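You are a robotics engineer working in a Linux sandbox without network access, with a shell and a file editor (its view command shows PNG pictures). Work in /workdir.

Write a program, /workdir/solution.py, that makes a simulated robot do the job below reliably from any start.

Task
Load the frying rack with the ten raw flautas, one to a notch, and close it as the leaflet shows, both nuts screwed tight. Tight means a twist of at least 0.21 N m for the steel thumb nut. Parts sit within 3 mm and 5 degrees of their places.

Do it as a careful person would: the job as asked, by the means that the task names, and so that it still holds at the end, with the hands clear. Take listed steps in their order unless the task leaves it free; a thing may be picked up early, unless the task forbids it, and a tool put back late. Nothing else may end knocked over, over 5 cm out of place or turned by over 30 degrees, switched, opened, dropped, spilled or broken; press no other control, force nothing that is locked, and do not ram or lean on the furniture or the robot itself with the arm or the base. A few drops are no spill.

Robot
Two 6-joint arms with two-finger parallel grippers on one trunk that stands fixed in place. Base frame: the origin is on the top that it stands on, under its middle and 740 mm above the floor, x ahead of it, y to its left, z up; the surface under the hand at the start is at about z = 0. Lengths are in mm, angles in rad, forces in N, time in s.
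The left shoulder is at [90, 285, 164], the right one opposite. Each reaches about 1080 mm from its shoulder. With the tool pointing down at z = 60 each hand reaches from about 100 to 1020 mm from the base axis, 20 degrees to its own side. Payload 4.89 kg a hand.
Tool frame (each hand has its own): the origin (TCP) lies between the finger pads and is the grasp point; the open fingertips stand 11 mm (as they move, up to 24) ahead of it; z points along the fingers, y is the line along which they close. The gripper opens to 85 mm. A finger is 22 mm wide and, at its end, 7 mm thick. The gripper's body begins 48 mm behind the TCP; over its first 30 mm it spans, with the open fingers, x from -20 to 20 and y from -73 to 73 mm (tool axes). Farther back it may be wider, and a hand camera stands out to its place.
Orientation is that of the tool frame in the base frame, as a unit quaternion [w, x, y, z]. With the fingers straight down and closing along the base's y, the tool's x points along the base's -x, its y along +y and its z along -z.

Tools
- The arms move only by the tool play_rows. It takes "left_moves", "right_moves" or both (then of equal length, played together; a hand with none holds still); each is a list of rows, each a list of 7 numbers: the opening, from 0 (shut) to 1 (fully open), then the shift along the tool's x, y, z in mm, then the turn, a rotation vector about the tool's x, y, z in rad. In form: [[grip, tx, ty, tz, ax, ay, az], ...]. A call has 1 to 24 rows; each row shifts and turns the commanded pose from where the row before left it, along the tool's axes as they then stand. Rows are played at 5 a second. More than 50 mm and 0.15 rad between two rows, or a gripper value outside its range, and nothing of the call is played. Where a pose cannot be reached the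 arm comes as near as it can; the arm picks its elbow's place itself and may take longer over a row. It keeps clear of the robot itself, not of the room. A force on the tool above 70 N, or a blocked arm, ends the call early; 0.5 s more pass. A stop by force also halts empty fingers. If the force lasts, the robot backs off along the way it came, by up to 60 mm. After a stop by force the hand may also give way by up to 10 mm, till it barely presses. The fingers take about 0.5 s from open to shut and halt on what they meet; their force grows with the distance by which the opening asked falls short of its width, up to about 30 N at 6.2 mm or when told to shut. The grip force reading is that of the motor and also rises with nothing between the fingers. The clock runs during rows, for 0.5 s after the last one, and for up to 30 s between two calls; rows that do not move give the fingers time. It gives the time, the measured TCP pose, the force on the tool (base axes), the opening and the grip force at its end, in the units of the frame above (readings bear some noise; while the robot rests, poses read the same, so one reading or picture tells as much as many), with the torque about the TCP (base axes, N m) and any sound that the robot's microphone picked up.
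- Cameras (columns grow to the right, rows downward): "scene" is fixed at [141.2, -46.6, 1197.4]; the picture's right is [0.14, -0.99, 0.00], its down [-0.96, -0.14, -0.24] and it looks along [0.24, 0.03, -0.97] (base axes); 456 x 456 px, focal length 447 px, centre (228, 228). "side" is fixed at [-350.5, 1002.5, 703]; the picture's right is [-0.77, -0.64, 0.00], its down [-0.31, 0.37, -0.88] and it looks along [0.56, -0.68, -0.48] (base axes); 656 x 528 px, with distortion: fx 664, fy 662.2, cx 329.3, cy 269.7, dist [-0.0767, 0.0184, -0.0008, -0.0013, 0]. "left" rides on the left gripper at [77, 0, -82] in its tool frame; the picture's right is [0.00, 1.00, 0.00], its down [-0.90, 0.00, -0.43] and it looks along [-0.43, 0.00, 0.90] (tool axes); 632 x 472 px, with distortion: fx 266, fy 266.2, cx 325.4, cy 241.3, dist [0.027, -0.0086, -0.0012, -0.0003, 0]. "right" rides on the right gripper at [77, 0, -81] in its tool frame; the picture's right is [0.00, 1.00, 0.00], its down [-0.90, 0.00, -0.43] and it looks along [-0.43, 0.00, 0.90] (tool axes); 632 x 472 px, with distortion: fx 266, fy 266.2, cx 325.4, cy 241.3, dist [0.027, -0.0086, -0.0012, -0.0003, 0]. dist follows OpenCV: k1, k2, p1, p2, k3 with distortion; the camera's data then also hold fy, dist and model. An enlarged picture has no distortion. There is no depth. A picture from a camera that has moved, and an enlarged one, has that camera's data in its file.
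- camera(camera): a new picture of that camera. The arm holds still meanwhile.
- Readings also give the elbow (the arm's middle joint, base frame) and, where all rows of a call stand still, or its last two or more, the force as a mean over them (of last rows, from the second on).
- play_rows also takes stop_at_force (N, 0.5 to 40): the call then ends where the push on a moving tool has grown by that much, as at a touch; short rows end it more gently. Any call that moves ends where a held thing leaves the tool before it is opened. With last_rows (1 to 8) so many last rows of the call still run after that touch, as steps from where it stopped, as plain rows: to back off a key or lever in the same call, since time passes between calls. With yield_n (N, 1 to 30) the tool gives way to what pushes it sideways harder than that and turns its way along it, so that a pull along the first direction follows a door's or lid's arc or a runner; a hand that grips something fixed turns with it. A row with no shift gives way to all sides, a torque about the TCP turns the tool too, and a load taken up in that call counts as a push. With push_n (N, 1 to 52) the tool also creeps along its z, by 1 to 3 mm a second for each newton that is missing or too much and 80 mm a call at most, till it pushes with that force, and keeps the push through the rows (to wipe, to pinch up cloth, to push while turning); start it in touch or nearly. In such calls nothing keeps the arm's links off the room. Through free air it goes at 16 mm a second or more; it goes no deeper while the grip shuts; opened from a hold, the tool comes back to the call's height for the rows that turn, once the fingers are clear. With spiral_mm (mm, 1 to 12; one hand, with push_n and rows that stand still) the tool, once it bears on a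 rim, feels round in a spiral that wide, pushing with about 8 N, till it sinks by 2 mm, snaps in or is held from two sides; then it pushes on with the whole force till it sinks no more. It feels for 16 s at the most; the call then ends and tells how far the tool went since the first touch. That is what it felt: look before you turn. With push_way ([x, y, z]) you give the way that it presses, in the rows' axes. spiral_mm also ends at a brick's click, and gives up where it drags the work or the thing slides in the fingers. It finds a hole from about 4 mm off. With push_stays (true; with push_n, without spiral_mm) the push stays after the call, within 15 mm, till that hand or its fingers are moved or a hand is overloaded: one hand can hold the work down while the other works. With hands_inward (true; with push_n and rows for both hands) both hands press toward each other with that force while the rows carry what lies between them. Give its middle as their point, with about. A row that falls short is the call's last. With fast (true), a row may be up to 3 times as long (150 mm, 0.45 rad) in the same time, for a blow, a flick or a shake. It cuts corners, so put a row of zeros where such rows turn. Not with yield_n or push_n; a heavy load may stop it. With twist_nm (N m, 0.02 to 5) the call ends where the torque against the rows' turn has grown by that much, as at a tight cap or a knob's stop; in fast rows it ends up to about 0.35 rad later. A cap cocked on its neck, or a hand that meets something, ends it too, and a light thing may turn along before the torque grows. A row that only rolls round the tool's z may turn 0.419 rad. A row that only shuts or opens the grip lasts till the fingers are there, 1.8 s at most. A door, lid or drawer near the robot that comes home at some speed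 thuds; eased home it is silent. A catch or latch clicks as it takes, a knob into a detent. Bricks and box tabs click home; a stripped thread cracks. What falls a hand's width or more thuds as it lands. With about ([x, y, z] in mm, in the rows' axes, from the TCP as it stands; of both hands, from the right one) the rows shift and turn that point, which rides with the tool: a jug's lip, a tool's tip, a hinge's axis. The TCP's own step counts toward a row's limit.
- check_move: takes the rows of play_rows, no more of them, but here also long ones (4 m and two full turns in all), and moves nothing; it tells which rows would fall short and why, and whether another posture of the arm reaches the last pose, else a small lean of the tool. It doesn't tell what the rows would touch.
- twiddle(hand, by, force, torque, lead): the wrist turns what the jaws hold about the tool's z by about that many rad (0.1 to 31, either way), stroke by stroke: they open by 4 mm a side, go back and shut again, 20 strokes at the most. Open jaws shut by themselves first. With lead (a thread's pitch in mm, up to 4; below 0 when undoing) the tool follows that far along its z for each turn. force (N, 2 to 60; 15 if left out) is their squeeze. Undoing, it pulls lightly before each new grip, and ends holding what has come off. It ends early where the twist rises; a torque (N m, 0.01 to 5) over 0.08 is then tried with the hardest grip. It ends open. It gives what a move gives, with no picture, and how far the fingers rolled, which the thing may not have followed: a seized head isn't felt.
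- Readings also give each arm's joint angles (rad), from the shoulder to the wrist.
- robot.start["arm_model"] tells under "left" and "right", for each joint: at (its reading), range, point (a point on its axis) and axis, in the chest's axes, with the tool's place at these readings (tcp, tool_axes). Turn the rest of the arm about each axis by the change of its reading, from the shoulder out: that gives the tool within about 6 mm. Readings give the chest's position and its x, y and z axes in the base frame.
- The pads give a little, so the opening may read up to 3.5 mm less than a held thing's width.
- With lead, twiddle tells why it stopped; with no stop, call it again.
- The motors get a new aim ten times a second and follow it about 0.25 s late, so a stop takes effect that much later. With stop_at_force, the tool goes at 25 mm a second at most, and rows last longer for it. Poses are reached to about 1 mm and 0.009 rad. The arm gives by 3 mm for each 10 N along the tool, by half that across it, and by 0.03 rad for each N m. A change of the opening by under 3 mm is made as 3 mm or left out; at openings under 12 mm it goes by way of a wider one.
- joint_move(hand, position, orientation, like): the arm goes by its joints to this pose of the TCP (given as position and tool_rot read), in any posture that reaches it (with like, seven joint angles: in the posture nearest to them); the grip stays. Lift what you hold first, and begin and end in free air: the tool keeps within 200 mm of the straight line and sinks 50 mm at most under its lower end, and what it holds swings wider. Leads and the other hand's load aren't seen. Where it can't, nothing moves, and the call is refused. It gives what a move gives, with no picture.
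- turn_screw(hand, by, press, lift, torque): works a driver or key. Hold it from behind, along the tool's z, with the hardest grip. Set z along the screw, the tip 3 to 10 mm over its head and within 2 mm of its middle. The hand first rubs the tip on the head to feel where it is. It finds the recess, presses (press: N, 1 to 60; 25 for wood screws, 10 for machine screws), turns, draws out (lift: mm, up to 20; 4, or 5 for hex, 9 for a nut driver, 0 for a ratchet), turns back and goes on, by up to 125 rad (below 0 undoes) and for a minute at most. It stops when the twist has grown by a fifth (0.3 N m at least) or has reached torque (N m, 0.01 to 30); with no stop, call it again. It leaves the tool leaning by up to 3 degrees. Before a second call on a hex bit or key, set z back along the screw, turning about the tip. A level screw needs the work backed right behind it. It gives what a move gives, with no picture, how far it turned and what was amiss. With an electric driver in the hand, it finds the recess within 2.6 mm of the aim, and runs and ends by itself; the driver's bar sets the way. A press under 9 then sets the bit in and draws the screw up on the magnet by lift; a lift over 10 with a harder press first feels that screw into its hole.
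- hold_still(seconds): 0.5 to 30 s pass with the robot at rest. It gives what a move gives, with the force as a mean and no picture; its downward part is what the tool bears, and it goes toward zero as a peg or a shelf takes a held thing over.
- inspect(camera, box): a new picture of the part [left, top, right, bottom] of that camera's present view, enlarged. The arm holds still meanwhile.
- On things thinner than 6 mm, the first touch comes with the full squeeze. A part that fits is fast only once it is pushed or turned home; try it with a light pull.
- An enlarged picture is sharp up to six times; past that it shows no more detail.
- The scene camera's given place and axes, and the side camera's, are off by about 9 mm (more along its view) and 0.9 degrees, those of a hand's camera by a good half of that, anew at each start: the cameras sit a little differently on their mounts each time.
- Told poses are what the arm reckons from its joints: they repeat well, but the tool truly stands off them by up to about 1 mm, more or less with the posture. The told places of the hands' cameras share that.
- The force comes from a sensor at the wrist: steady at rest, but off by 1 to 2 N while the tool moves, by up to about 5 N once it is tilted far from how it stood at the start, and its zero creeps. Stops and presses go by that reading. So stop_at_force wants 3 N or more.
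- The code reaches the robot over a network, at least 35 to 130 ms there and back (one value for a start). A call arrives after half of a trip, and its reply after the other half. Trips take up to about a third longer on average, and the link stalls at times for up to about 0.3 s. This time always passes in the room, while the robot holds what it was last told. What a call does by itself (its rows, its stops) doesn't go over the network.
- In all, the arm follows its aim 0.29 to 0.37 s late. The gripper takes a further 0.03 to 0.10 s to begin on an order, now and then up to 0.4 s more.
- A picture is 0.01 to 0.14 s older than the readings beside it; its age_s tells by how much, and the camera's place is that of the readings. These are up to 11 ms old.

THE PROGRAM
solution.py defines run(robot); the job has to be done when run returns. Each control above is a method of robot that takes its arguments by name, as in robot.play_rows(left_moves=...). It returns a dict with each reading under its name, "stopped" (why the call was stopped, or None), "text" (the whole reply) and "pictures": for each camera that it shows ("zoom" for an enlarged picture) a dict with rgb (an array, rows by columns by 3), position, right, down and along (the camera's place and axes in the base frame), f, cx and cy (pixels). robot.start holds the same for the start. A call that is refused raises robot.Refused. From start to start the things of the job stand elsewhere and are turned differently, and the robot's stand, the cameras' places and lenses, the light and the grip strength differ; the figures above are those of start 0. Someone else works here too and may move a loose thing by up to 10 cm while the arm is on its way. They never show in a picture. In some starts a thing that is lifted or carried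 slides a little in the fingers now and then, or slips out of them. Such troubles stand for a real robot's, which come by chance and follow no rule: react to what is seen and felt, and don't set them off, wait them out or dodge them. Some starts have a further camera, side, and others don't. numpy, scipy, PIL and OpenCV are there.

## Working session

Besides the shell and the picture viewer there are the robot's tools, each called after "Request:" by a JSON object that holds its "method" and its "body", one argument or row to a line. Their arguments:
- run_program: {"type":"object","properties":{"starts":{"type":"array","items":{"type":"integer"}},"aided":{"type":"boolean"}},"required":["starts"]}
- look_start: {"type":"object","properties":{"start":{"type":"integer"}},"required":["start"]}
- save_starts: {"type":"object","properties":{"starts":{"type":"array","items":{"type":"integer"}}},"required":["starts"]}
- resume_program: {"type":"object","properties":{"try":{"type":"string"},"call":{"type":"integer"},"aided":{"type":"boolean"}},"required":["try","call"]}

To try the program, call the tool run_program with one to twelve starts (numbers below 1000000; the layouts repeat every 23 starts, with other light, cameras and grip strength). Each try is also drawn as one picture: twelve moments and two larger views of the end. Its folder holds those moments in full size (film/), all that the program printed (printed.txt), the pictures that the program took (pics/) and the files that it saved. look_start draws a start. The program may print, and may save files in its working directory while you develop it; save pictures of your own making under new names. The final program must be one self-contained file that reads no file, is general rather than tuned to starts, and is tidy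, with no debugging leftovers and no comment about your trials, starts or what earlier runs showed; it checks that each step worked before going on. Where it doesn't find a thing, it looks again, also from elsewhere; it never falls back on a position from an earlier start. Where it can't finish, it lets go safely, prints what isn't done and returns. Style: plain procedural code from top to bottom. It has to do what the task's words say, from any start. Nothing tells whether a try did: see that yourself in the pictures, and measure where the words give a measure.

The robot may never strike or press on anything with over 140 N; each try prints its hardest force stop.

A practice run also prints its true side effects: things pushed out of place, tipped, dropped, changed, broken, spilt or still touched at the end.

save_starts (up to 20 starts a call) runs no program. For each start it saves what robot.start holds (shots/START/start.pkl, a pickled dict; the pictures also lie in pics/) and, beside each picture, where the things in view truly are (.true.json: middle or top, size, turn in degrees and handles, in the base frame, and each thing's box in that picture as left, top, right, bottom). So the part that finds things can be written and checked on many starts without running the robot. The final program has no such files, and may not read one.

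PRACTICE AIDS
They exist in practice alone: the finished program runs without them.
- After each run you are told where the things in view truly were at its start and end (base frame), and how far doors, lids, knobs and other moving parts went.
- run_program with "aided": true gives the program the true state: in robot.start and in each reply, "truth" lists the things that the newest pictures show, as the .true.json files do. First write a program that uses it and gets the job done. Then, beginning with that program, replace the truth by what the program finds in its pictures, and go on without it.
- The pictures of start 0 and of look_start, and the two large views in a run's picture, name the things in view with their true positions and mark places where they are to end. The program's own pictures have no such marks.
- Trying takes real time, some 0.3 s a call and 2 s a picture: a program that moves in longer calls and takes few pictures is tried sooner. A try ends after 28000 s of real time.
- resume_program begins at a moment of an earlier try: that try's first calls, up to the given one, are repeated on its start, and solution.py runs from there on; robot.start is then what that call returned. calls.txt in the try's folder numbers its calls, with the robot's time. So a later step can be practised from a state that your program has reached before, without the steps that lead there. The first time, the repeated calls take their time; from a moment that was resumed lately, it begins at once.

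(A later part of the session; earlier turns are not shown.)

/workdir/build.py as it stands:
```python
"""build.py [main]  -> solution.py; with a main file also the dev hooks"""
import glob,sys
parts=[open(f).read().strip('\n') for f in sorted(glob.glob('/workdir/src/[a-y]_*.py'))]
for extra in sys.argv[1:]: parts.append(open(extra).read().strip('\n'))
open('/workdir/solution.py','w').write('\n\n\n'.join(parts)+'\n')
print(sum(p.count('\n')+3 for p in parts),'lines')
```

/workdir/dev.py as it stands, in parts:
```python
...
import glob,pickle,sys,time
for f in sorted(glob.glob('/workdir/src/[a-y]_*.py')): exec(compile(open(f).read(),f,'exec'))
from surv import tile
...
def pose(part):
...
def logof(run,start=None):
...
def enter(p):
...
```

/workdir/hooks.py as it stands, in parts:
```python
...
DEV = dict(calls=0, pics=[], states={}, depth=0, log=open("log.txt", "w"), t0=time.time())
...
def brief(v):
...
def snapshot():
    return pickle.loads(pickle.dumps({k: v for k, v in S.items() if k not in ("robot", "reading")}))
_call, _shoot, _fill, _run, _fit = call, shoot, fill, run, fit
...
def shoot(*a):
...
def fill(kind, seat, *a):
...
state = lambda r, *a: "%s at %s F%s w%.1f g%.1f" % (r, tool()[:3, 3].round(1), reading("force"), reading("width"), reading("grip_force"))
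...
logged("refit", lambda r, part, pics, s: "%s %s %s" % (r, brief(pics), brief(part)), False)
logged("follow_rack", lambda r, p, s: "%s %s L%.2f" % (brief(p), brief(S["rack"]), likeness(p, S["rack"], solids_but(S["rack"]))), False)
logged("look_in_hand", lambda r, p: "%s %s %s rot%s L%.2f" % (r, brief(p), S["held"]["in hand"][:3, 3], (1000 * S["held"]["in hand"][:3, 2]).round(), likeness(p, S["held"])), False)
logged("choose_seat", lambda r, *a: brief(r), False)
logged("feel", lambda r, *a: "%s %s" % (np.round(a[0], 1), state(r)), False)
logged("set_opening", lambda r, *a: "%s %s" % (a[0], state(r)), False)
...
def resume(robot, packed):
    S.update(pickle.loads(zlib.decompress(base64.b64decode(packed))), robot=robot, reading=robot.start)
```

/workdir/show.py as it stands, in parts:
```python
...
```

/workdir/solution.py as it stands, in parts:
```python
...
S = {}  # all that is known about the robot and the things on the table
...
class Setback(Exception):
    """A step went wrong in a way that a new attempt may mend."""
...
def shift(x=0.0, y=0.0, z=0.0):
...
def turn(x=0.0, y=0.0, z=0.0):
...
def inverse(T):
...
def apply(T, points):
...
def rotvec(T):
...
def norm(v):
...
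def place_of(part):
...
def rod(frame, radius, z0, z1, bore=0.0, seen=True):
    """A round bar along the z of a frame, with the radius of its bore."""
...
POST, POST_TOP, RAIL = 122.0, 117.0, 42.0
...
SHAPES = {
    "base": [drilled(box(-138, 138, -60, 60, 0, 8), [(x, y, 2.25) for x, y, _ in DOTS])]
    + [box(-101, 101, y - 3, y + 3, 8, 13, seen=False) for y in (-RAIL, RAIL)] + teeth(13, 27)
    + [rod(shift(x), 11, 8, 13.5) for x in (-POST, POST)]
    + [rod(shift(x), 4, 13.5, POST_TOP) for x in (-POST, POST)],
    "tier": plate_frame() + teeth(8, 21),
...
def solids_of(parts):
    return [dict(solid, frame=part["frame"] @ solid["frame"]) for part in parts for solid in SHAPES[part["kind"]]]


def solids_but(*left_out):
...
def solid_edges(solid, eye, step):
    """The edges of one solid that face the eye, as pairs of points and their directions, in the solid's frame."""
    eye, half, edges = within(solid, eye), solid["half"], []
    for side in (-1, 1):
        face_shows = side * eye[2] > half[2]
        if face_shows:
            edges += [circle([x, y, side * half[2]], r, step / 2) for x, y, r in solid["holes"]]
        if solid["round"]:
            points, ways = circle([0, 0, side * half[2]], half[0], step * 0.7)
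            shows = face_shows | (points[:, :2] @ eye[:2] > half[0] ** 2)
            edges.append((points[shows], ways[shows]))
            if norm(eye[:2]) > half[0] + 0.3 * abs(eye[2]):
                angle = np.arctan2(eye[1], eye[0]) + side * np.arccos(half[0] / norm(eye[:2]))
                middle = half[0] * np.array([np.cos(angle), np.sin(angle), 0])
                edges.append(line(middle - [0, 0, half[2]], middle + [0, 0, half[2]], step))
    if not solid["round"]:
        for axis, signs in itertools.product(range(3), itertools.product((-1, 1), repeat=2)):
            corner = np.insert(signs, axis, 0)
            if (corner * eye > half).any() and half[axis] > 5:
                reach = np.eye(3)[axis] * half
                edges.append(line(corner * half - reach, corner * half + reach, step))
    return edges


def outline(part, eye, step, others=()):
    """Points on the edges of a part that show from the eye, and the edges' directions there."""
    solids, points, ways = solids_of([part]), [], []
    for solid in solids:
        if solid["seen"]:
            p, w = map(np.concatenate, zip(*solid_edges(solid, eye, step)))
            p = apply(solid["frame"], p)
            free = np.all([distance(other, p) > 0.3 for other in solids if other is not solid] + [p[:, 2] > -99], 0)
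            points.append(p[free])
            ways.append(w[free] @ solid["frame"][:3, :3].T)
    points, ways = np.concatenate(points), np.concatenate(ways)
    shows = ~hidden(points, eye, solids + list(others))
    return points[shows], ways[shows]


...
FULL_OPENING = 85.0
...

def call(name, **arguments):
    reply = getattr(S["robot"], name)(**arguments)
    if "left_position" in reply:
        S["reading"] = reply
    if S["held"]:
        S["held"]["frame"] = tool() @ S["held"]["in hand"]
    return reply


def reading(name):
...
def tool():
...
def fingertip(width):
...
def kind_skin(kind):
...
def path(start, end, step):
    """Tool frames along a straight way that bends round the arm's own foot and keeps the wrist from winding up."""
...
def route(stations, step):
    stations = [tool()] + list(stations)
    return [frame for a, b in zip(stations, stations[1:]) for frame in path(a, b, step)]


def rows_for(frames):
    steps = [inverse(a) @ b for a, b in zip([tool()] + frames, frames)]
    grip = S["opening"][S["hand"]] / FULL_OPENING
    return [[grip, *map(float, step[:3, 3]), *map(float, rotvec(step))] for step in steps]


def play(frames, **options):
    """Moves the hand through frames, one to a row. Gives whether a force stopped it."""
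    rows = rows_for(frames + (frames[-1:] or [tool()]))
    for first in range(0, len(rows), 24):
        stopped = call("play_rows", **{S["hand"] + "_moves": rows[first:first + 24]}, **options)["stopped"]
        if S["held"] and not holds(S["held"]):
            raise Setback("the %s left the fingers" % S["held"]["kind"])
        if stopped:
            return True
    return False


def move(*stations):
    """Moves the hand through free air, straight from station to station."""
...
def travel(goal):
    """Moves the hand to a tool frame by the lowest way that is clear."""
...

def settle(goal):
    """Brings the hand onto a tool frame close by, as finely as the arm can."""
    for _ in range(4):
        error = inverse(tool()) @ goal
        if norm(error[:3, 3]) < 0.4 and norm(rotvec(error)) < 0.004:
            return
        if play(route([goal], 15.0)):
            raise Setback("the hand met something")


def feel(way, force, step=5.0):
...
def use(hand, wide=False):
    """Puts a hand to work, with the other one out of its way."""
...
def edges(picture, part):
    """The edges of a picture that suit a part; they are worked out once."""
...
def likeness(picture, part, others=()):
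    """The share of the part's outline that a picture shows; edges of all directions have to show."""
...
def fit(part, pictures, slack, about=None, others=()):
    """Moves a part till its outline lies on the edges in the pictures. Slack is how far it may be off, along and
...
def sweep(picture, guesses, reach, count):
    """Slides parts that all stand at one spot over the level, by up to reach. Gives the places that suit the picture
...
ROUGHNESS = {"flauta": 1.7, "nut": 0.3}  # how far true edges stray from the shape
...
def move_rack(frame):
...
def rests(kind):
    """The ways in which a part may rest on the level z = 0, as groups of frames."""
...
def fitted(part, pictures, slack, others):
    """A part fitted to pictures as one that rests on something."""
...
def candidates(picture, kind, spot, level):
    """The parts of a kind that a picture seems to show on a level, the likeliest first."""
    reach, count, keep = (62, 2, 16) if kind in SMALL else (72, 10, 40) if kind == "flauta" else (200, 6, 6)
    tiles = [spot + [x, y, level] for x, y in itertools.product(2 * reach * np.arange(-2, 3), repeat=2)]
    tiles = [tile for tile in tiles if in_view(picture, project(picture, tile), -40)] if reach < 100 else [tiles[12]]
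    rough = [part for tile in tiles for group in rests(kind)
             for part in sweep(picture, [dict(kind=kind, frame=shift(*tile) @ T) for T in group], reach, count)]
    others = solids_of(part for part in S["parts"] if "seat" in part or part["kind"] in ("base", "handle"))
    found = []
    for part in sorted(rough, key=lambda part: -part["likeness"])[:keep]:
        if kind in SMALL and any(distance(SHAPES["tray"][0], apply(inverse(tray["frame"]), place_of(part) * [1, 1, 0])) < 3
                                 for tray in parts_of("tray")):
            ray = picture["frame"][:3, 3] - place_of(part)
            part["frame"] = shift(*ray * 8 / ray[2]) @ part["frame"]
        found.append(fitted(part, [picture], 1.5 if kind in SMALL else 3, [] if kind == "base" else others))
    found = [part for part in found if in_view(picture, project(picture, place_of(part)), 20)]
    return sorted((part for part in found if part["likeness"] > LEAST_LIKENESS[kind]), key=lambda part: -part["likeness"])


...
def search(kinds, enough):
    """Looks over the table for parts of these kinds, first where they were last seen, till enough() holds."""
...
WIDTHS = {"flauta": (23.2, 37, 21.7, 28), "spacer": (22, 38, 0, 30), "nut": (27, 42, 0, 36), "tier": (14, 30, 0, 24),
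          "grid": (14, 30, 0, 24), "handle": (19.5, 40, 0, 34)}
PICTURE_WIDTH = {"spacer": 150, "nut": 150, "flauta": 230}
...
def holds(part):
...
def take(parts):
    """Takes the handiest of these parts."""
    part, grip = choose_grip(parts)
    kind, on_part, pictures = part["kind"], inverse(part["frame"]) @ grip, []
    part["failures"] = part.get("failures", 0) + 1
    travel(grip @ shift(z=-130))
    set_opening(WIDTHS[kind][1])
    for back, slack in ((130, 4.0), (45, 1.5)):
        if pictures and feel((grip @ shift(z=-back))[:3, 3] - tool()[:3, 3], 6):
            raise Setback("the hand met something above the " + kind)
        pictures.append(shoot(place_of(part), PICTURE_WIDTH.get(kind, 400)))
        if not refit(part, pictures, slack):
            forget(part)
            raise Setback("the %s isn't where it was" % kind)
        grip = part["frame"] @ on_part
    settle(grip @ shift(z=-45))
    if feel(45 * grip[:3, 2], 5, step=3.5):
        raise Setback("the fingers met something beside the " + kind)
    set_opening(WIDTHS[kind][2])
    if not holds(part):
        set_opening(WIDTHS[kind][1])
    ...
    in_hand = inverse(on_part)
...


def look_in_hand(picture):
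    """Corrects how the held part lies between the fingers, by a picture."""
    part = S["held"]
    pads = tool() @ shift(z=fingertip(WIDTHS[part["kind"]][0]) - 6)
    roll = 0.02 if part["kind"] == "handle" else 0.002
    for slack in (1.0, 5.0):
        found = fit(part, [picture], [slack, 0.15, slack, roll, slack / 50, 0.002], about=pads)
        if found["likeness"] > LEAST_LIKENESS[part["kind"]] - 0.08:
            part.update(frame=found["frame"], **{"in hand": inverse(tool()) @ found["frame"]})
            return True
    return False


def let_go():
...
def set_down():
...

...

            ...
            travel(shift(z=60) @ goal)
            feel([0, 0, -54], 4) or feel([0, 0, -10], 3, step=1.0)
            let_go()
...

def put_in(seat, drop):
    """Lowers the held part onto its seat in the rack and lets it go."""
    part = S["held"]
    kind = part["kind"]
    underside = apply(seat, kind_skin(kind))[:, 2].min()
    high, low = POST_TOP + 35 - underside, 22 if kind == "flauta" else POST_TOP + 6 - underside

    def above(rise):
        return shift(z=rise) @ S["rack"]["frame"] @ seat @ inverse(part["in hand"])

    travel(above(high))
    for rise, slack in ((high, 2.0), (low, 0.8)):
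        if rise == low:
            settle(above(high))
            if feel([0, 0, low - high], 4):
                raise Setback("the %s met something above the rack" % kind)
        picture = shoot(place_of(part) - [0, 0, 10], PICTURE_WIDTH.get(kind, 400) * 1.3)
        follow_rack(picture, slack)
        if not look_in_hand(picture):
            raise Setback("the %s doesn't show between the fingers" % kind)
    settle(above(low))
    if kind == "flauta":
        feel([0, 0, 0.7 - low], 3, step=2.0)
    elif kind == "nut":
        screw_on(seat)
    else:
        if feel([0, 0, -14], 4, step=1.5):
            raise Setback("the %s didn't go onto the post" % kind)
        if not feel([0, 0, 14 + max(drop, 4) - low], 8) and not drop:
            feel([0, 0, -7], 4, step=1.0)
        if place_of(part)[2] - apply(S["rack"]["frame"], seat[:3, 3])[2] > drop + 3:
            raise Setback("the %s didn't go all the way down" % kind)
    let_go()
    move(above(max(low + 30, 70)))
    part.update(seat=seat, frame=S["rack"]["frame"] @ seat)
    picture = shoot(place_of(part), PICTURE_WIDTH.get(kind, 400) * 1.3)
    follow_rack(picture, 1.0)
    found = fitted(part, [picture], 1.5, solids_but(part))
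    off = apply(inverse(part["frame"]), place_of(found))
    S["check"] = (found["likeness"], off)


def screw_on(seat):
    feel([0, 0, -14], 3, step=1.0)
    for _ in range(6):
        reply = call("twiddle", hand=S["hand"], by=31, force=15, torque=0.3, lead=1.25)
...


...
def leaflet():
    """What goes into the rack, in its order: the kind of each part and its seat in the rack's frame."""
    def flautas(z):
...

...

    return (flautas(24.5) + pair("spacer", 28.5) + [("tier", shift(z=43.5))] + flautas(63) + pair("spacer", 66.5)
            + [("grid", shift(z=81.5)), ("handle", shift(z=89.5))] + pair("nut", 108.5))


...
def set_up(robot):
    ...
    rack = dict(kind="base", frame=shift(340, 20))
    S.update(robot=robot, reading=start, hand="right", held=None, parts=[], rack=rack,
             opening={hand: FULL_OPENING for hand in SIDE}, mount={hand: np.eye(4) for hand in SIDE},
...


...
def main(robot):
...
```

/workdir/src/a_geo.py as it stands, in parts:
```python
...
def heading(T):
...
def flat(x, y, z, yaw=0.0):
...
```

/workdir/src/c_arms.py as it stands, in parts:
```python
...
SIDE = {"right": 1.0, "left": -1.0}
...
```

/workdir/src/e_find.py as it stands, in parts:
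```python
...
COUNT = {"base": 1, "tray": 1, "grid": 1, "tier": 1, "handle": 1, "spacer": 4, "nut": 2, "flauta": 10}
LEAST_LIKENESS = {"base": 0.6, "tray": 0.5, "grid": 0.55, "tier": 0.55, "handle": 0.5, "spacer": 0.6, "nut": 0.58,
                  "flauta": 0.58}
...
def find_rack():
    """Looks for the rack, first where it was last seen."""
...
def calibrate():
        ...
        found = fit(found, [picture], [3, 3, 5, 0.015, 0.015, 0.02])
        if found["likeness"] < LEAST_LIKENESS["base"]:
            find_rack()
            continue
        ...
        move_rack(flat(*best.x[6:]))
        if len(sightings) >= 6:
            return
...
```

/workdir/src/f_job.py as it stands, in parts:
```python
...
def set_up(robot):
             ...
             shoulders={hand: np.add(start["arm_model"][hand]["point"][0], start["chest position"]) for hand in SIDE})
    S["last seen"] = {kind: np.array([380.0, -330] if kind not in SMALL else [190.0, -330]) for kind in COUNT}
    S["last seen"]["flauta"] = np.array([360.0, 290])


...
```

```bash
cd /workdir && cat > ed.py <<'E'
def sub(name,old,new,count=1):
    import glob
    p=glob.glob(f'/workdir/src/{name}_*.py')[0] if len(name)==1 else name
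    s=open(p).read(); assert s.count(old)>=1,('NOT FOUND',old[:70]); assert count!=1 or s.count(old)==1,('MANY',old[:70])
    open(p,'w').write(s.replace(old,new))
def func(name,fn,new):
    """replace a whole top-level function"""
    import glob,re
    p=glob.glob(f'/workdir/src/{name}_*.py')[0]; s=open(p).read()
    m=re.search(r'^def '+fn+r'\(.*?(?=\n\n\n\S|\n*\Z)',s,re.S|re.M); assert m,fn
    open(p,'w').write(s[:m.start()]+new.strip('\n')+s[m.end():])
E
python3 - <<'E'
import sys; sys.path.insert(0,'/workdir')
from ed import *
sub('b','''    + [rod(shift(x), 4, 13.5, POST_TOP) for x in (-POST, POST)],''','''    + [dict(rod(shift(x), 3.9, 13.5, POST_TOP - 2), ends=False) for x in (-POST, POST)]
    + [dict(rod(shift(x), 3.05, POST_TOP - 0.5, POST_TOP), sides=False) for x in (-POST, POST)],''')
sub('b','''    return [dict(solid, frame=part["frame"] @ solid["frame"]) for part in parts for solid in SHAPES[part["kind"]]]''',
'''    return [dict(solid, frame=part["frame"] @ solid["frame"])
            for part in parts for solid in part.get("shape", SHAPES[part["kind"]])]''')
sub('b','''            shows = face_shows | (points[:, :2] @ eye[:2] > half[0] ** 2)
            edges.append((points[shows], ways[shows]))
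            if norm(eye[:2]) > half[0] + 0.3 * abs(eye[2]):''','''            shows = face_shows | (points[:, :2] @ eye[:2] > half[0] ** 2) & solid.get("sides", True)
            if solid.get("ends", True):
                edges.append((points[shows], ways[shows]))
            if solid.get("sides", True) and norm(eye[:2]) > half[0] + 0.12 * abs(eye[2]):''')
sub('b','''            p, w = map(np.concatenate, zip(*solid_edges(solid, eye, step)))''','''            p, w = map(np.concatenate, zip(*solid_edges(solid, eye, step), np.zeros((2, 0, 3))))''')
func('c','call','''
def call(name, **arguments):
    reply = getattr(S["robot"], name)(**arguments)
    if "left_position" in reply:
        S["reading"] = reply
    if S["held"]:
        S["held"]["frame"] = tool() @ S["held"]["in hand"]
    return reply
''')
func('c','rows_for','''
def aim():
    """The tool frame that the arm was last told to take; the one that it reads strays a little from it."""
    told = S["aim"].get(S["hand"], tool())
    error = inverse(told) @ tool()
    if norm(error[:3, 3]) > 1.8 or norm(rotvec(error)) > 0.016:
        return tool()
    return told @ shift(*0.3 * error[:3, 3]) @ turn(*0.3 * rotvec(error))


def rows_for(frames):
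    steps = [inverse(a) @ b for a, b in zip([aim()] + frames, frames)]
    grip = S["opening"][S["hand"]] / FULL_OPENING
    return [[grip, *map(float, step[:3, 3]), *map(float, rotvec(step))] for step in steps]
''')
func('c','play','''
def play(frames, **options):
    """Moves the hand through frames, one to a row. Gives whether a force stopped it."""
    frames = frames + (frames[-1:] or [aim()])
    rows, stopped = rows_for(frames), None
    while rows and not stopped:
        stopped = call("play_rows", **{S["hand"] + "_moves": rows[:24]}, **options)["stopped"]
        rows = rows[24:]
    S["aim"][S["hand"]] = tool() if stopped else frames[-1]
    if S["held"] and not holds(S["held"]):
        raise Setback("the %s left the fingers" % S["held"]["kind"])
    return bool(stopped)
''')
sub('c','stations = [tool()] + list(stations)','stations = [aim()] + list(stations)')
func('c','settle','''
def settle(goal):
    """Brings the hand onto a tool frame close by, as finely as the arm can."""
    for _ in range(3):
        if play(route([goal], 15.0)):
            raise Setback("the hand met something")
        error = inverse(tool()) @ goal
        if norm(error[:3, 3]) < 0.65 and norm(rotvec(error)) < 0.006:
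            return
''')
func('c','feel','''
def feel(goal, force, step=5.0):
    """Moves the hand to a tool frame close by, in short steps. Gives whether it met something with that force."""
    return play(route([goal], step), stop_at_force=force)
''')
sub('f','''        if pictures and feel((grip @ shift(z=-back))[:3, 3] - tool()[:3, 3], 6):''','''        if pictures and feel(grip @ shift(z=-back), 6):''')
sub('f','''    settle(grip @ shift(z=-45))
    if feel(45 * grip[:3, 2], 5, step=3.5):''','''    if feel(grip @ shift(z=-40), 5) or feel(grip, 5, step=3.5):''')
func('f','look_in_hand','''
def look_in_hand(picture):
    """Sees whether the held part has slid between the fingers, and where to."""
    part = S["held"]
    pads = tool() @ shift(z=fingertip(WIDTHS[part["kind"]][0]) - 6)
    roll = 0.02 if part["kind"] == "handle" else 0.002
    kept, slid = (fit(part, [picture], [slack, 0.15, slack, roll, slack / 50, 0.002], about=pads)
                  for slack in (0.6 * ROUGHNESS.get(part["kind"], 0.25), 4.0))
    found = slid if slid["likeness"] > kept["likeness"] + 0.1 else kept
    S["dev"] = (kept["likeness"], slid["likeness"], (inverse(tool()) @ slid["frame"])[:3, 3])
    part.update({"frame": found["frame"], "in hand": inverse(tool()) @ found["frame"]})
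    return found["likeness"] > 0.25
''')
sub('f','''            feel([0, 0, -54], 4) or feel([0, 0, -10], 3, step=1.0)''','''            feel(shift(z=6) @ goal, 4) or feel(shift(z=-4) @ goal, 3, step=1.0)''')
func('f','put_in','''
def put_in(seat, drop):
    """Lowers the held part onto its seat in the rack and lets it go."""
    part = S["held"]
    kind = part["kind"]
    underside = apply(seat, kind_skin(kind))[:, 2].min()
    high, low = POST_TOP + 40 - underside, 22 if kind == "flauta" else POST_TOP + 8 - underside

    def above(rise):
        return shift(z=rise) @ S["rack"]["frame"] @ seat @ inverse(part["in hand"])

    travel(above(high))
    for rise, slack in ((high, 2.0), (low, 0.8)):
        if rise == low and (feel(above(high - 10), 4) or feel(above(low), 4)):
            raise Setback("the %s met something above the rack" % kind)
        picture = shoot(place_of(part) - [0, 0, 10], PICTURE_WIDTH.get(kind, 400) * 1.3)
        follow_rack(picture, slack, kind != "flauta")
        if not look_in_hand(picture):
            raise Setback("the %s doesn't show between the fingers" % kind)
    settle(above(low - 4))
    if kind == "flauta":
        feel(above(0.3), 3, step=2.0)
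    elif kind == "nut":
        feel(above(low - 16), 3, step=1.0)
        screw_on(seat)
    else:
        if feel(above(low - 16), 4, step=1.5):
            raise Setback("the %s didn't go onto the post" % kind)
        if not feel(above(max(drop, 4)), 8) and not drop:
            feel(above(-3), 4, step=1.0)
        if place_of(part)[2] - apply(S["rack"]["frame"], seat[:3, 3])[2] > drop + 3:
            raise Setback("the %s didn't go all the way down" % kind)
    let_go()
    move(above(max(low + 30, 70)))
    part.update(seat=seat, frame=S["rack"]["frame"] @ seat)
    picture = shoot(place_of(part), PICTURE_WIDTH.get(kind, 400) * 1.3)
    follow_rack(picture, 1.0, False)
    found = fitted(part, [picture], 1.5, solids_but(part))
    off = apply(inverse(part["frame"]), place_of(found))
    S["check"] = (found["likeness"], off)
''')
sub('f','''    feel([0, 0, -14], 3, step=1.0)
''','')
sub('f','flautas(24.5)','flautas(25)')
sub('f','held=None, parts=[], rack=rack,','held=None, parts=[], rack=rack, aim={},')
func('e','follow_rack','''
def rack_shape(dots, plates):
    """The rack with all that is in it. Its dots, which a load shades, and the plates' edges are looked for as told."""
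    load = [dict(solid, seen=solid["seen"] and plates and part["kind"] != "flauta") for part in S["parts"]
            if "seat" in part for solid in solids_of([dict(part, frame=part["seat"])])]
    return [solid if dots or not load else dict(solid, holes=[]) for solid in SHAPES["base"]] + load


def follow_rack(picture, slack, by_posts):
    """Corrects the place of the rack by a picture; by_posts leaves out the plates, which have play on them."""
    def fit_rack(rack, slack, plates):
        return fit(dict(rack, shape=rack_shape(True, plates)), [picture], [slack, slack, 0.7, 0, 0, slack / 150], others=others)

    others = solids_of(part for part in S["parts"] if "seat" not in part and part is not S["rack"])
    found = fit_rack(S["rack"], slack, True)
    S["dev"] = likeness(picture, dict(found, shape=rack_shape(False, True)), others)
    if S["dev"] < 0.4:
        S["rack lost"] = True
        raise Setback("the rack isn't where it was")
    move_rack((fit_rack(found, 0.5, False) if by_posts else found)["frame"])
''')
sub('e','''    rough = [part for tile in tiles for group in rests(kind)
             for part in sweep(picture, [dict(kind=kind, frame=shift(*tile) @ T) for T in group], reach, count)]''',
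'''    sought = dict(kind=kind, shape=rack_shape(False, True)) if kind == "base" else dict(kind=kind)
    rough = [part for tile in tiles for group in rests(kind)
             for part in sweep(picture, [dict(sought, frame=shift(*tile) @ T) for T in group], reach, count)]''')
sub('e','''            found = []
            for kind, level in [("base", 0)] if picture else ():
                found += candidates(picture, kind, spot, level)
''','''            found = picture and candidates(picture, "base", spot, 0)
''')
sub('hooks.py','''lambda r, p, s: "%s %s L%.2f" % (brief(p), brief(S["rack"]), likeness(p, S["rack"], solids_but(S["rack"])))''','''lambda r, p, *s: "%s %s L%.2f" % (brief(p), brief(S["rack"])[:-19], S["dev"])''')
sub('hooks.py','''rot%s L%.2f" % (r, brief(p), S["held"]["in hand"][:3, 3], (1000 * S["held"]["in hand"][:3, 2]).round(), likeness(p, S["held"]))''','''rot%s kept %.2f slid %.2f %s" % (r, brief(p), S["held"]["in hand"][:3, 3], (1000 * S["held"]["in hand"][:3, 2]).round(), *S["dev"])''')
sub('hooks.py','''"%s %s" % (np.round(a[0], 1), state(r))''','''"%s err%s" % (state(r), tool()[:3, 3] - a[0][:3, 3])''')
E
cat > /tmp/a.py <<'E'
exec(open('/workdir/dev.py').read())
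pics,states=logof(11,0)
for n in (18,19,20,23,24,25,28,29,30,33,34,35,38,39,40,43):
    p=enter(pics[n]); t=time.time()
    try: follow_rack(p,2.0,False)
    except Setback as e: print(e)
    print(n,pose(S['rack'])[:40],round(S['dev'],2),round(time.time()-t,2),end=' ')
    R=S['rack']['frame']; S['rack']['frame']=shift(7,5)@R
    try: follow_rack(p,0.3,False)
    except Setback as e: pass
    print('off',round(S['dev'],2))
p=enter(pics[44]); t=time.time(); print([pose(k) for k in candidates(p,'base',np.array([320,-19,0.]),0)],time.time()-t)
E
python3 /tmp/a.py
cat > res.py <<'E'
"""res.py run start call [main.py]: builds solution.py that resumes with the state saved at that call"""
import sys,pickle,glob,base64,zlib,subprocess
run,start,call=sys.argv[1:4]
d=glob.glob(f'/workdir/runs/{int(run):03d}_start{start}')[0]
pics,states=pickle.load(open(d+'/log.pkl','rb'))
if call=='?': print({k:sum('seat' in p for p in v['parts']) for k,v in states.items()}); sys.exit()
st=states[int(call)]; st.setdefault('aim',{})
packed=base64.b64encode(zlib.compress(pickle.dumps(st))).decode()
body=open(sys.argv[4]).read() if len(sys.argv)>4 else '''def go():
    for kind, seat in leaflet()[sum("seat" in p for p in S["parts"]):]:
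        fill(kind, seat)
    use("left"); use("right")
'''
open('/tmp/resume.py','w').write(body+f'\ndef main(robot):\n    resume(robot, "{packed}")\n    DEV["calls"] = {call}\n    go()\n')
subprocess.run(['python3','/workdir/build.py','hooks.py','/tmp/resume.py'],cwd='/workdir')
E
python3 res.py 11 0 '?'; sed -n '200,204p' runs/011_start0/calls.txt
```

```text
18 base [321.2 -19.    1. ] yaw -58.3 z-axi 0.84 0.26 off 0.13
19 base [321.2 -18.9   0.5] yaw -58.3 z-axi 0.87 0.25 off 0.13
20 base [321.  -18.9   0.8] yaw -58.3 z-axi 0.62 0.25 off 0.14
23 base [321.  -19.1   1.2] yaw -58.3 z-axi 0.74 0.25 off 0.24
24 base [321.  -19.    0.5] yaw -58.3 z-axi 0.75 0.25 off 0.2
25 base [321.  -19.3   0.5] yaw -58.3 z-axi 0.64 0.26 off 0.15
28 base [321.1 -19.2   0.9] yaw -58.3 z-axi 0.67 0.25 off 0.24
29 base [321.  -19.2   0.4] yaw -58.3 z-axi 0.74 0.25 off 0.28
30 base [321.2 -19.1   0.6] yaw -58.3 z-axi 0.62 0.25 off 0.15
33 base [321.1 -19.7   1. ] yaw -58.3 z-axi 0.61 0.25 off 0.29
34 base [320.9 -19.1   0.2] yaw -58.3 z-axi 0.68 0.25 off 0.21
35 base [321.1 -19.3   0.4] yaw -58.3 z-axi 0.55 0.26 off 0.16
38 base [321.2 -19.9   0.7] yaw -58.2 z-axi 0.63 0.25 off 0.27
39 base [320.7 -19.3   0.8] yaw -58.1 z-axi 0.55 0.25 off 0.18
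40 base [320.9 -19.5   0.7] yaw -58.2 z-axi 0.54 0.26 off 0.06
43 base [321.1 -19.    1.8] yaw -58.4 z-axi 0.57 0.26 off 0.1
['base [321.  -19.2   3.5] yaw 121.7 z-axis [-0.    0.01  1.  ] like 0.63'] 1.0301039218902588
{50: 0, 81: 1, 112: 2, 143: 3, 171: 4, 202: 5, 261: 5}
200 288.8 s play_rows
201 290.0 s play_rows
202 290.1 s inspect
203 295.3 s play_rows
204 296.3 s play_rows
```

```bash
cd /workdir && python3 - <<'E'
from ed import *
sub('e','"base": 0.6,','"base": 0.5,')
sub('e','''        if found["likeness"] < LEAST_LIKENESS["base"]:
            find_rack()''','''        if found["likeness"] < 0.6:
            find_rack()''')
sub('e','[slack, slack, 0.7, 0, 0, slack / 150]','[slack, slack, 0.25, 0, 0, slack / 150]')
sub('e','''    found = fit_rack(S["rack"], slack, True)''','''    found = fit_rack(dict(S["rack"], frame=flat(*place_of(S["rack"])[:2], S["floor"][S["hand"]], heading(S["rack"]["frame"]))), slack, True)''')
sub('e','''        if len(sightings) >= 6:''','''        S["floor"][S["hand"]] = best.x[8]
        if len(sightings) >= 6:''')
sub('f','aim={},','aim={}, floor={},')
sub('res.py',"st.setdefault('aim',{})","st.setdefault('aim',{}); st.setdefault('floor',dict(left=0.2,right=0.9))")
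E
python3 res.py 11 0 202
```

```text
1371 lines
```

Request:
{"method": "resume_program", "body": {
  "try": "011_start0",
  "call": 202
}}

```text
start 0: the program ran to its end; ended at 300 s after 5 calls; force stops 0; side effects: none; picture: runs/013_start0/film.png
truly, at the start (base frame, mm): rack base middle [321.0, -19.0, 59.0], turned 122.0 degrees; raw flauta middle [276.0, 389.0, 20.0], turned -89.0 degrees; raw flauta middle [277.0, 342.0, 20.0], turned -89.0 degrees; raw flauta middle [278.0, 295.0, 20.0], turned -89.0 degrees; raw flauta middle [279.0, 248.0, 20.0], turned -89.0 degrees; raw flauta middle [280.0, 201.0, 20.0], turned -89.0 degrees; dark spacer middle [184.0, -269.0, 15.0], turned -94.0 degrees; dark spacer middle [190.0, -226.0, 15.0], turned -153.0 degrees; raw flauta middle [426.0, 392.0, 20.0], turned -89.0 degrees; raw flauta middle [427.0, 345.0, 20.0], turned -89.0 degrees; raw flauta middle [428.0, 298.0, 20.0], turned -89.0 degrees; raw flauta middle [429.0, 251.0, 20.0], turned -89.0 degrees; raw flauta middle [430.0, 204.0, 20.0], turned -89.0 degrees; dark spacer middle [238.0, -311.0, 23.0], turned -90.0 degrees; dark spacer middle [186.0, -356.0, 10.0], turned -92.0 degrees; notched tier middle [315.0, -345.0, 31.0], turned -90.0 degrees
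truly, at the end (base frame, mm): rack base middle [321.0, -19.0, 59.0], turned 122.0 degrees; raw flauta middle [279.0, 50.0, 26.0], turned -58.0 degrees; raw flauta middle [342.0, -54.0, 26.0], turned -58.0 degrees; raw flauta middle [278.0, 295.0, 20.0], turned -89.0 degrees; raw flauta middle [279.0, 248.0, 20.0], turned -89.0 degrees; raw flauta middle [301.0, 15.0, 26.0], turned -58.0 degrees; dark spacer middle [184.0, -269.0, 15.0], turned -94.0 degrees; dark spacer middle [190.0, -226.0, 15.0], turned -153.0 degrees; raw flauta middle [364.0, -88.0, 26.0], turned -58.0 degrees; raw flauta middle [427.0, 345.0, 20.0], turned -89.0 degrees; raw flauta middle [428.0, 298.0, 20.0], turned -89.0 degrees; raw flauta middle [429.0, 251.0, 20.0], turned -89.0 degrees; raw flauta middle [320.0, -20.0, 26.0], turned -58.0 degrees; dark spacer middle [238.0, -311.0, 23.0], turned -90.0 degrees; dark spacer middle [186.0, -356.0, 10.0], turned -92.0 degrees; notched tier middle [315.0, -345.0, 31.0], turned -90.0 degrees
ion.py", line 1332, in fill
    _fill(kind, seat, *a)
    ~~~~~^^^^^^^^^^^^^^^^
  File "solution.py", line 1237, in fill
    take(loose(kind))
    ~~~~^^^^^^^^^^^^^
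  File "solution.py", line 1057, in take
    pictures.append(shoot(place_of(part), PICTURE_WIDTH.get(kind, 400)))
                    ~~~~~^^^^^^^^^^^^^^^^^^^^^^^^^^^^^^^^^^^^^^^^^^^^^^
  File "solution.py", line 1327, in shoot
    p = _shoot(*a); p["n"] = len(DEV["pics"])
  File "solution.py", line 491, in shoot
    lens = S["robot"].start["pictures"][S["hand"]]
           ~~~~~~~~~~~~~~~~~~~~~~~~~~~~^^^^^^^^^^^
KeyError: 'right'
```

```bash
cd /workdir && python3 - <<'E'
from ed import *
sub('d','''    lens = S["robot"].start["pictures"][S["hand"]]''','''    lens = S["lens"][S["hand"]]''')
sub('f','''    S["last seen"] = {''','''    S["lens"] = {hand: start["pictures"][hand] for hand in SIDE}
    S["last seen"] = {''')
sub('hooks.py','''if k not in ("robot", "reading")}))''','''if k not in ("robot", "reading", "lens")}))''')
sub('hooks.py','''robot=robot, reading=robot.start)''','''robot=robot, reading=robot.start)
    S["lens"] = {h: dict(rgb=np.zeros((472, 632, 3)), f=266.0, cx=325.4, cy=241.3) for h in SIDE}''')
E
python3 res.py 11 0 202
```

```text
1373 lines
```

Request:
{"method": "resume_program", "body": {
  "try": "011_start0",
  "call": 202
}}

```text
start 0: the program ran to its end; ended at 686 s after 244 calls; force stops 0; side effects: none; picture: runs/014_start0/film.png
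truly, at the start (base frame, mm): rack base middle [321.0, -19.0, 59.0], turned 122.0 degrees; raw flauta middle [276.0, 389.0, 20.0], turned -89.0 degrees; raw flauta middle [277.0, 342.0, 20.0], turned -89.0 degrees; raw flauta middle [278.0, 295.0, 20.0], turned -89.0 degrees; raw flauta middle [279.0, 248.0, 20.0], turned -89.0 degrees; raw flauta middle [280.0, 201.0, 20.0], turned -89.0 degrees; dark spacer middle [184.0, -269.0, 15.0], turned -94.0 degrees; dark spacer middle [190.0, -226.0, 15.0], turned -153.0 degrees; raw flauta middle [426.0, 392.0, 20.0], turned -89.0 degrees; raw flauta middle [427.0, 345.0, 20.0], turned -89.0 degrees; raw flauta middle [428.0, 298.0, 20.0], turned -89.0 degrees; raw flauta middle [429.0, 251.0, 20.0], turned -89.0 degrees; raw flauta middle [430.0, 204.0, 20.0], turned -89.0 degrees; dark spacer middle [238.0, -311.0, 23.0], turned -90.0 degrees; dark spacer middle [186.0, -356.0, 10.0], turned -92.0 degrees; notched tier middle [315.0, -345.0, 31.0], turned -90.0 degrees
truly, at the end (base frame, mm): rack base middle [321.0, -19.0, 59.0], turned 121.0 degrees; raw flauta middle [280.0, 50.0, 26.0], turned -58.0 degrees; raw flauta middle [342.0, -54.0, 26.0], turned -58.0 degrees; raw flauta middle [279.0, 50.0, 64.0], turned -58.0 degrees; raw flauta middle [299.0, 16.0, 64.0], turned -58.0 degrees; raw flauta middle [301.0, 16.0, 26.0], turned -59.0 degrees; dark spacer middle [385.0, -123.0, 29.0], turned -143.0 degrees; dark spacer middle [257.0, 85.0, 67.0], turned -121.0 degrees; raw flauta middle [364.0, -88.0, 26.0], turned -58.0 degrees; raw flauta middle [342.0, -54.0, 64.0], turned -58.0 degrees; raw flauta middle [320.0, -19.0, 64.0], turned -58.0 degrees; raw flauta middle [363.0, -87.0, 64.0], turned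 -59.0 degrees; raw flauta middle [320.0, -20.0, 26.0], turned -58.0 degrees; dark spacer middle [257.0, 85.0, 29.0], turned -42.0 degrees; dark spacer middle [186.0, -356.0, 10.0], turned -92.0 degrees; notched tier middle [321.0, -19.0, 55.0], turned 121.0 degrees
Trying again: the spacer didn't go all the way down
Trying again: the rack isn't where it was
Trying again: the flauta left the fingers
 line 399, in play
    stopped = call("play_rows", **{S["hand"] + "_moves": rows[:24]}, **options)["stopped"]
              ~~~~^^^^^^^^^^^^^^^^^^^^^^^^^^^^^^^^^^^^^^^^^^^^^^^^^^^^^^^^^^^^^
  File "solution.py", line 1320, in call
    r = _call(name, **k)
  File "solution.py", line 248, in call
    reply = getattr(S["robot"], name)(**arguments)
           ~~~~~~~~~~~~^^
Refused: row 14 steps farther than a row can; nothing moved
```

```bash
cd /workdir && cat > lg.sh <<'E'
#!/bin/bash
# lg.sh run start [from to]
f=$(ls -d /workdir/runs/$(printf %03d $1)_start$2)/log.txt
sed -E 's/ t=[0-9]+ w=[0-9]+\] +/] /; s/ +/ /g; s/\[ /[/g; s/ z\[0\. 0\. 1\.\]//g' $f | cut -c1-${W:-190} | sed -n "${3:-1},${4:-\$}p"
E
chmod +x lg.sh; ./lg.sh 14 0 | wc -l;  ./lg.sh 14 0 1 80
```

```text
349
[202] ==== FILL spacer [-122. 0. 28.5]
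[204] travel -> T[430. 480. 330.] yaw0.00 lean[0. -0.]
[205] choose_grip -> right [spacer[238.6 -311.3 22.8] yaw-0.0 L0.92, T[245.6 -311.3 48.5] yaw0.00 lean[0. 0.3]]
[206] travel -> T[284.1 -311.3 172.7] yaw0.00 lean[0. 0.3]
[207] set_opening -> 38 None at [284.3 -310.7 171.9] F[0.1 -0.6 0.2] w38.1 g0.1
[208] refit -> True [pic0] spacer[238.2 -311.3 23.3] yaw-0.0 L0.97
[209] feel -> False at [258.9 -311. 91.2] F[-0.5 -0.5 0.2] w38.1 g0.0 err[0.36 0.29 -0.86]
[210] refit -> True [pic0, pic1] spacer[238.2 -311.2 23.1] yaw-0.0 L0.91
[211] feel -> False at [257.5 -311.3 86.6] F[0. -0.4 0.8] w38.1 g0.1 err[0.46 -0.13 -0.46]
[212] feel -> False at [245.4 -311.3 48.4] F[-0.2 -0.9 0.1] w38.1 g0.1 err[0.18 -0.13 -0.44]
[213] set_opening -> 0 None at [245.5 -311.3 48.5] F[-0.3 -1. 0.2] w21.9 g29.4
[215] choose_seat -> [F[-122. 0. 28.5], 16]
[215] put_in F[-122. 0. 28.5] 16
[216] travel -> T[261.5 89.5 198.1] yaw0.82 lean[-0.22 0.2 ]
[217] follow_rack -> pic2 base[321.4 -19. 1.3] yaw-58. L0.45
[217] look_in_hand -> True pic2 [-0.48 -0.04 26.48] rot[297. 0. -955.] kept 0.59 slid 0.58 [-0.75 -0.03 26.88]
[218] feel -> False at [262.4 90. 188.3] F[0. -0.6 -0.5] w21.9 g29.9 err[-0.17 -0.35 -0.47]
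[219] feel -> False at [262.2 89.9 166.7] F[0.2 -0.2 -0.5] w21.9 g29.7 err[-0.37 -0.45 -0.07]
[220] follow_rack -> pic3 base[321.2 -18.9 1.2] yaw-58. L0.49
[220] look_in_hand -> True pic3 [-0.48 -0.05 26.51] rot[297. 0. -955.] kept 0.52 slid 0.53 [-0.69 -0.05 26.83]
[222] settle -> [0.17 -0.2 0.28] [3. 3. -2.]
[223] feel -> False at [262.5 90. 150.8] F[0.2 -0.5 -0.3] w21.9 g30.5 err[0.17 -0.42 0.18]
[224] STOP stopped in row 6 (right hand): the force on the tool changed by as much as was asked; the commanded pose now lies on the row's line, as far along as the tool got [263.3 90.6 130.2
[224] feel -> True at [263.3 90.6 130.2] F[0. -0.4 0.6] w21.9 g29.9 err[0.97 0.18 59.08]
[224] put_in raised Setback the spacer didn't go all the way down
[224] back_off
[226] choose_seat -> [F[-122. 0. 28.5], 16]
[226] put_in F[-122. 0. 28.5] 16
[227] travel -> T[262.3 90.4 198.6] yaw0.81 lean[-0.22 0.21]
[228] follow_rack -> pic4 base[321.5 -18.7 1.3] yaw-58. L0.46
[228] look_in_hand -> True pic4 [0.21 -0.05 27.03] rot[185. 0. -983.] kept 0.20 slid 0.50 [0.21 -0.05 27.03]
[229] feel -> False at [260.9 89.2 189.7] F[0.6 -0.4 0.4] w21.9 g29.2 err[-0.31 0.14 -0.13]
[230] feel -> False at [260.9 89.3 168.7] F[0.3 -0.8 -0.2] w21.9 g29.9 err[-0.31 0.24 0.87]
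[231] follow_rack -> pic5 base[321.5 -18.6 1.2] yaw-58. L0.49
[231] look_in_hand -> True pic5 [0.2 -0.09 27.01] rot[184. 1. -983.] kept 0.47 slid 0.45 [0.14 -0.09 27.13]
[234] settle -> [-0.18 0.31 0.17] [5. 2. -3.]
[235] feel -> False at [260.7 89.2 151.6] F[-0.4 -0.5 0.1] w21.9 g29.8 err[-0.52 0.02 -0.1 ]
[236] feel -> False at [260.9 88.9 72. ] F[0.1 -0.3 -0.5] w21.9 g30.0 err[-0.32 -0.28 -0.2 ]
[237] set_opening -> 30 None at [260.9 88.9 72. ] F[0.1 -0.3 0.2] w30.0 g0.1
[239] follow_rack -> pic6 base[321.9 -18.8 1. ] yaw-58. L0.57
[239] check (0.8844991511602756, array([0.11, 0.28, -0.67]))
[239] ==== FILL spacer [122. 0. 28.5]
[240] choose_grip -> right [spacer[184.3 -270.7 21.1] yaw0.1 L0.79, T[187.9 -264.7 46.9] yaw1.05 lean[-0.26 0.15]]
[241] travel -> T[207.1 -231.4 171. ] yaw1.05 lean[-0.26 0.15]
[242] set_opening -> 38 None at [207.4 -230.9 170.6] F[0.2 -1.1 -0.2] w38.1 g0.0
[243] refit -> True [pic7] spacer[184.2 -269.3 14.8] yaw0.1 L0.96
[244] feel -> False at [194.3 -253.1 83.1] F[0.6 -0.6 0.4] w38.1 g0.1 err[-0.05 -1.4 -0.44]
[245] refit -> True [pic7, pic8] spacer[184.2 -269.3 14.9] yaw0.2 L0.93
[246] feel -> False at [193.5 -254.2 78.8] F[0.7 -0.6 -0.1] w38.1 g0.0 err[-0.14 -1.24 -0.09]
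[247] feel -> False at [187.9 -264.2 40.8] F[0.3 0. 0.6] w38.1 g0.2 err[0.16 -0.99 0.12]
[248] set_opening -> 0 None at [187.8 -264.2 40.8] F[0.2 -0.4 0.7] w20.5 g29.6
[250] choose_seat -> [F[122. 0. 28.5], 14]
[250] put_in F[122. 0. 28.5] 14
[251] travel -> T[392.4 -120.5 198.9] yaw0.29 lean[-0.09 0.29]
[252] follow_rack -> pic9 base[321.3 -19.3 0.9] yaw-58. L0.51
[252] look_in_hand -> True pic9 [-1.6 -0.09 26.66] rot[297. 0. -955.] kept 0.91 slid 0.93 [-1.6 -0.09 26.63]
[253] feel -> False at [392.1 -122.5 188.8] F[0.1 -1. 0.1] w20.5 g30.3 err[0.75 -1.17 -0.04]
[254] feel -> False at [391.9 -121.6 167.5] F[0.1 -0.9 -0.5] w20.5 g30.2 err[0.55 -0.27 0.66]
[255] follow_rack -> pic10 base[321.5 -19.2 1.1] yaw-58. L0.44
[255] look_in_hand -> True pic10 [-1.55 -0.1 26.69] rot[297. 1. -955.] kept 0.92 slid 0.92 [-1.49 -0.09 26.6 ]
[256] settle -> [-0.01 -0.37 0.01] [0. -6. 0.]
[257] feel -> False at [391.7 -121.5 150.9] F[-0.1 -0.7 -0.6] w20.5 g30.4 err[0.11 -0.25 -0.11]
[258] feel -> False at [391.1 -121.3 69.8] F[-0.3 -1.2 -0.6] w20.5 g29.6 err[-0.49 -0.05 0.29]
[259] set_opening -> 30 None at [391.1 -121.3 69.8] F[0. -0.9 -0.2] w29.7 g0.0
[261] follow_rack -> pic11 base[321.4 -19.1 0.9] yaw-58. L0.72
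[261] check (0.6250259734186088, array([-0.09, -0.17, -0.36]))
[261] ==== FILL tier [0. 0. 43.5]
[262] choose_grip -> right [tier[315.6 -345.6 20.1] yaw90.1 z[0.01 -0. 1. ] L0.78, T[315.6 -345.6 41.1] yaw-1.57 lean[-0. -0.]]
[263] travel -> T[315.6 -345.6 171.1] yaw-1.57 lean[-0. -0.]
[264] set_opening -> 30 None at [315.4 -345.4 171.5] F[-0.2 -0.3 0.4] w29.7 g0.1
[265] refit -> True [pic12] tier[315.4 -345.3 20.3] yaw90.1 z[0.02 -0. 1. ] L0.76
[266] feel -> False at [315.5 -345.8 86. ] F[-0.3 0. 0.4] w29.7 g0.1 err[-0.06 -0.68 -0.33]
[267] refit -> True [pic12, pic13] tier[315.5 -345.1 20.2] yaw90.1 z[0.01 0. 1. ] L0.76
[268] feel -> False at [315.5 -344.7 81.6] F[0.4 -0.5 0.7] w29.7 g0.2 err[0.34 0.3 0.37]
[269] feel -> False at [315.4 -345.3 41.3] F[0.1 -0.6 0.8] w29.7 g0.0 err[0.05 -0.21 0.07]
[270] set_opening -> 0 None at [315.2 -345.3 41.3] F[-0.9 -0.9 1.5] w14.0 g29.7
[272] choose_seat -> [F[0. 0. 43.5], 0]
[272] put_in F[0. 0. 43.5] 0
[274] travel -> T[321.6 -18.8 179. ] yaw2.12 lean[-0.01 0.01]
[275] follow_rack -> pic14 base[321.8 -19.5 1.1] yaw-58. L0.57
```

```bash
cd /workdir && ./lg.sh 14 0 81 349 | grep -v "feel -> False\|set_opening\|travel\|settle\|choose_seat\|put_in F\|END\|^ \|refit -> True\|look_in_hand -> True.*kept 0.[789]" | cut -c1-215 | head -90
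```

```text
[275] look_in_hand -> True pic14 [0.27 -0.07 21.05] rot[-3. 13. -1000.] kept 0.36 slid 0.41 [3.59 -0.07 21.81]
[278] follow_rack raised Setback the rack isn't where it was
[278] put_in raised Setback the rack isn't where it was
[278] back_off
[279] find_rack
[282] look_at -> pic16 [321.82 -19.53 0. ]
[282] candidates -> base 0: [321. -19. 2.]0.65
[282] find_rack -> base[321.2 -19.4 0. ] yaw-58.5 L0.00
[285] follow_rack -> pic17 base[321.9 -19.3 1.1] yaw-58. L0.60
[285] look_in_hand -> True pic17 [0.28 -0.07 21.06] rot[-3. 12. -1000.] kept 0.35 slid 0.36 [6.43 -0.07 21.91]
[288] follow_rack -> pic18 base[321.9 -19.4 1. ] yaw-58. L0.54
[288] look_in_hand -> True pic18 [0.28 -0.06 21.09] rot[-4. 11. -1000.] kept 0.31 slid 0.41 [3.77 -0.05 21.82]
[292] STOP stopped in row 9 (right hand): the force on the tool changed by as much as was asked; the commanded pose now lies on the row's line, as far along as the tool got [321.4 -18.8 65.6
[292] feel -> True at [321.4 -18.8 65.6] F[-0.3 -0.6 -2.2] w14.0 g29.6 err[-0.51 0.33 2.98]
[295] follow_rack -> pic19 base[321.5 -19.1 0.9] yaw-58. L0.67
[295] check (0.7161815452364885, array([-0.08, -0. , 0.13]))
[295] ==== FILL flauta [-81. 0. 63.]
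[297] choose_grip -> left [flauta[279. 295. 21.] yaw1.5 L0.82, T[305.1 295.7 39.8] yaw0.03 lean[-0.01 0.26]]
[309] follow_rack -> pic22 base[321.8 -19.1 0.6] yaw-58. L0.76
[312] follow_rack -> pic23 base[321.2 -18.9 0.4] yaw-58. L0.69
[317] follow_rack -> pic24 base[321.3 -19.1 0.4] yaw-58. L0.67
[317] check (0.7951342432785363, array([0.02, 0.7 , -0.32]))
[317] ==== FILL flauta [-40.5 0. 63. ]
[318] choose_grip -> left [flauta[280.2 248.2 21.1] yaw1.6 L0.86, T[306.2 249. 39.9] yaw0.03 lean[-0.01 0.26]]
[330] follow_rack -> pic27 base[321.4 -19.1 0.3] yaw-58. L0.75
[330] look_in_hand -> True pic27 [19.61 0.1 26.1 ] rot[264. -0. -965.] kept 0.65 slid 0.65 [19.77 0.08 27.82]
[333] follow_rack -> pic28 base[321.3 -19.2 0.3] yaw-58. L0.68
[340] follow_rack -> pic29 base[321.4 -19.3 0.4] yaw-58. L0.68
[340] check (0.792062898625603, array([-0.68, 1.57, -0.12]))
[340] ==== FILL flauta [0. 0. 63.]
[341] choose_grip -> left [flauta[427.4 298.6 19.9] yaw1.5 L0.80, T[453.5 299.2 38.7] yaw0.03 lean[-0.01 0.26]]
[353] follow_rack -> pic32 base[321.3 -19.2 0.1] yaw-58. L0.73
[353] look_in_hand -> True pic32 [19.58 0.06 26.46] rot[271. -0. -963.] kept 0.69 slid 0.70 [19.9 0.05 28.49]
[356] follow_rack -> pic33 base[321.4 -19.1 0.1] yaw-58. L0.67
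[361] follow_rack -> pic34 base[321.4 -19.3 0.1] yaw-58. L0.65
[361] check (0.776727207252363, array([-0.62, 1.33, -0.29]))
[361] ==== FILL flauta [40.5 0. 63. ]
[362] choose_grip -> left [flauta[426.5 345.6 19.6] yaw1.5 L0.80, T[452.6 346.2 38.4] yaw0.03 lean[-0.01 0.26]]
[371] STOP stopped in row 4 (left hand): the held thing left the tool; the commanded pose is now the measured one [465.7 347. 100. ] [0.6 0.5 -0.4]
[371] back_off
[371] forget flauta[439.6 346.5 79.9] yaw1.0 z[0.01 -0. 1. ] L0.76
[375] look_at -> pic37 [439.64 346.54 0. ]
[375] candidates -> flauta 8: [438. 347. 20.]0.87 [429. 251. 20.]0.84
[375] forget flauta[428.5 251.6 19.9] yaw1.4 L0.84
[376] choose_grip -> left [flauta[437.6 346.7 20.3] yaw0.2 L0.87, T[463.7 346.8 39.1] yaw0.00 lean[-0. 0.26]]
[388] follow_rack -> pic40 base[321.4 -19.3 -0.1] yaw-58. L0.68
[388] look_in_hand -> True pic40 [19.87 0.04 26.1 ] rot[261. -0. -965.] kept 0.68 slid 0.72 [20.57 0.03 27.81]
[391] follow_rack -> pic41 base[321.1 -19.1 0. ] yaw-58. L0.64
[398] follow_rack -> pic42 base[320.9 -19.2 0.2] yaw-58. L0.64
[398] check (0.8369266178855108, array([-0.34, 0.73, -0.58]))
[398] ==== FILL flauta [81. 0. 63.]
[399] choose_grip -> left [flauta[429. 251.4 20.1] yaw1.4 L0.84, T[455.1 252.1 39. ] yaw0.02 lean[-0.01 0.26]]
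[411] follow_rack -> pic45 base[321.2 -19.3 0. ] yaw-58. L0.60
[411] look_in_hand -> True pic45 [20.46 0.05 26.66] rot[264. -0. -964.] kept 0.66 slid 0.69 [21.09 0.03 28.92]
[414] follow_rack -> pic46 base[321. -18.9 0.2] yaw-58. L0.58
[421] follow_rack -> pic47 base[320.9 -19.1 0.2] yaw-58. L0.61
[421] check (0.8094620827001555, array([0.03, 1.38, -0.54]))
[421] ==== FILL spacer [-122. 0. 66.5]
[423] choose_grip -> right [spacer[190. -228.7 21.5] yaw0.1 L0.80, T[196.8 -226.9 47.2] yaw0.26 lean[-0.08 0.29]]
[435] follow_rack -> pic50 base[321.3 -19.1 0.9] yaw-58. L0.57
[435] look_in_hand -> True pic50 [-0.88 -0.1 27.8 ] rot[296. 0. -955.] kept 0.50 slid 0.53 [-1.22 -0.09 28.27]
[438] follow_rack -> pic51 base[321.1 -18.8 1. ] yaw-58. L0.65
[438] look_in_hand -> True pic51 [-0.93 -0.07 27.81] rot[297. 0. -955.] kept 0.51 slid 0.52 [-1.17 -0.06 28.16]
[442] STOP stopped in row 9 (right hand): the force on the tool changed by as much as was asked; the commanded pose now lies on the row's line, as far along as the tool got [262.7 90.4 94. ]
[442] feel -> True at [262.7 90.4 94. ] F[0.7 -0.8 0.3] w21.6 g29.7 err[0.63 -0.09 2.68]
[445] follow_rack -> pic52 base[322. -18.7 0.9] yaw-58. L0.64
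[445] check (0.8261810555815542, array([-0.04, 0.05, -0.46]))
[445] ==== FILL spacer [122. 0. 66.5]
[446] choose_grip raised Refused row 14 steps farther than a row can; nothing moved
[446] Traceback (most recent call last):
Refused: row 14 steps farther than a row can; nothing moved
```

```bash
cd /workdir && python3 show.py 14 0 3 3 4 12 13 14 15
```

```text
(no output)
```

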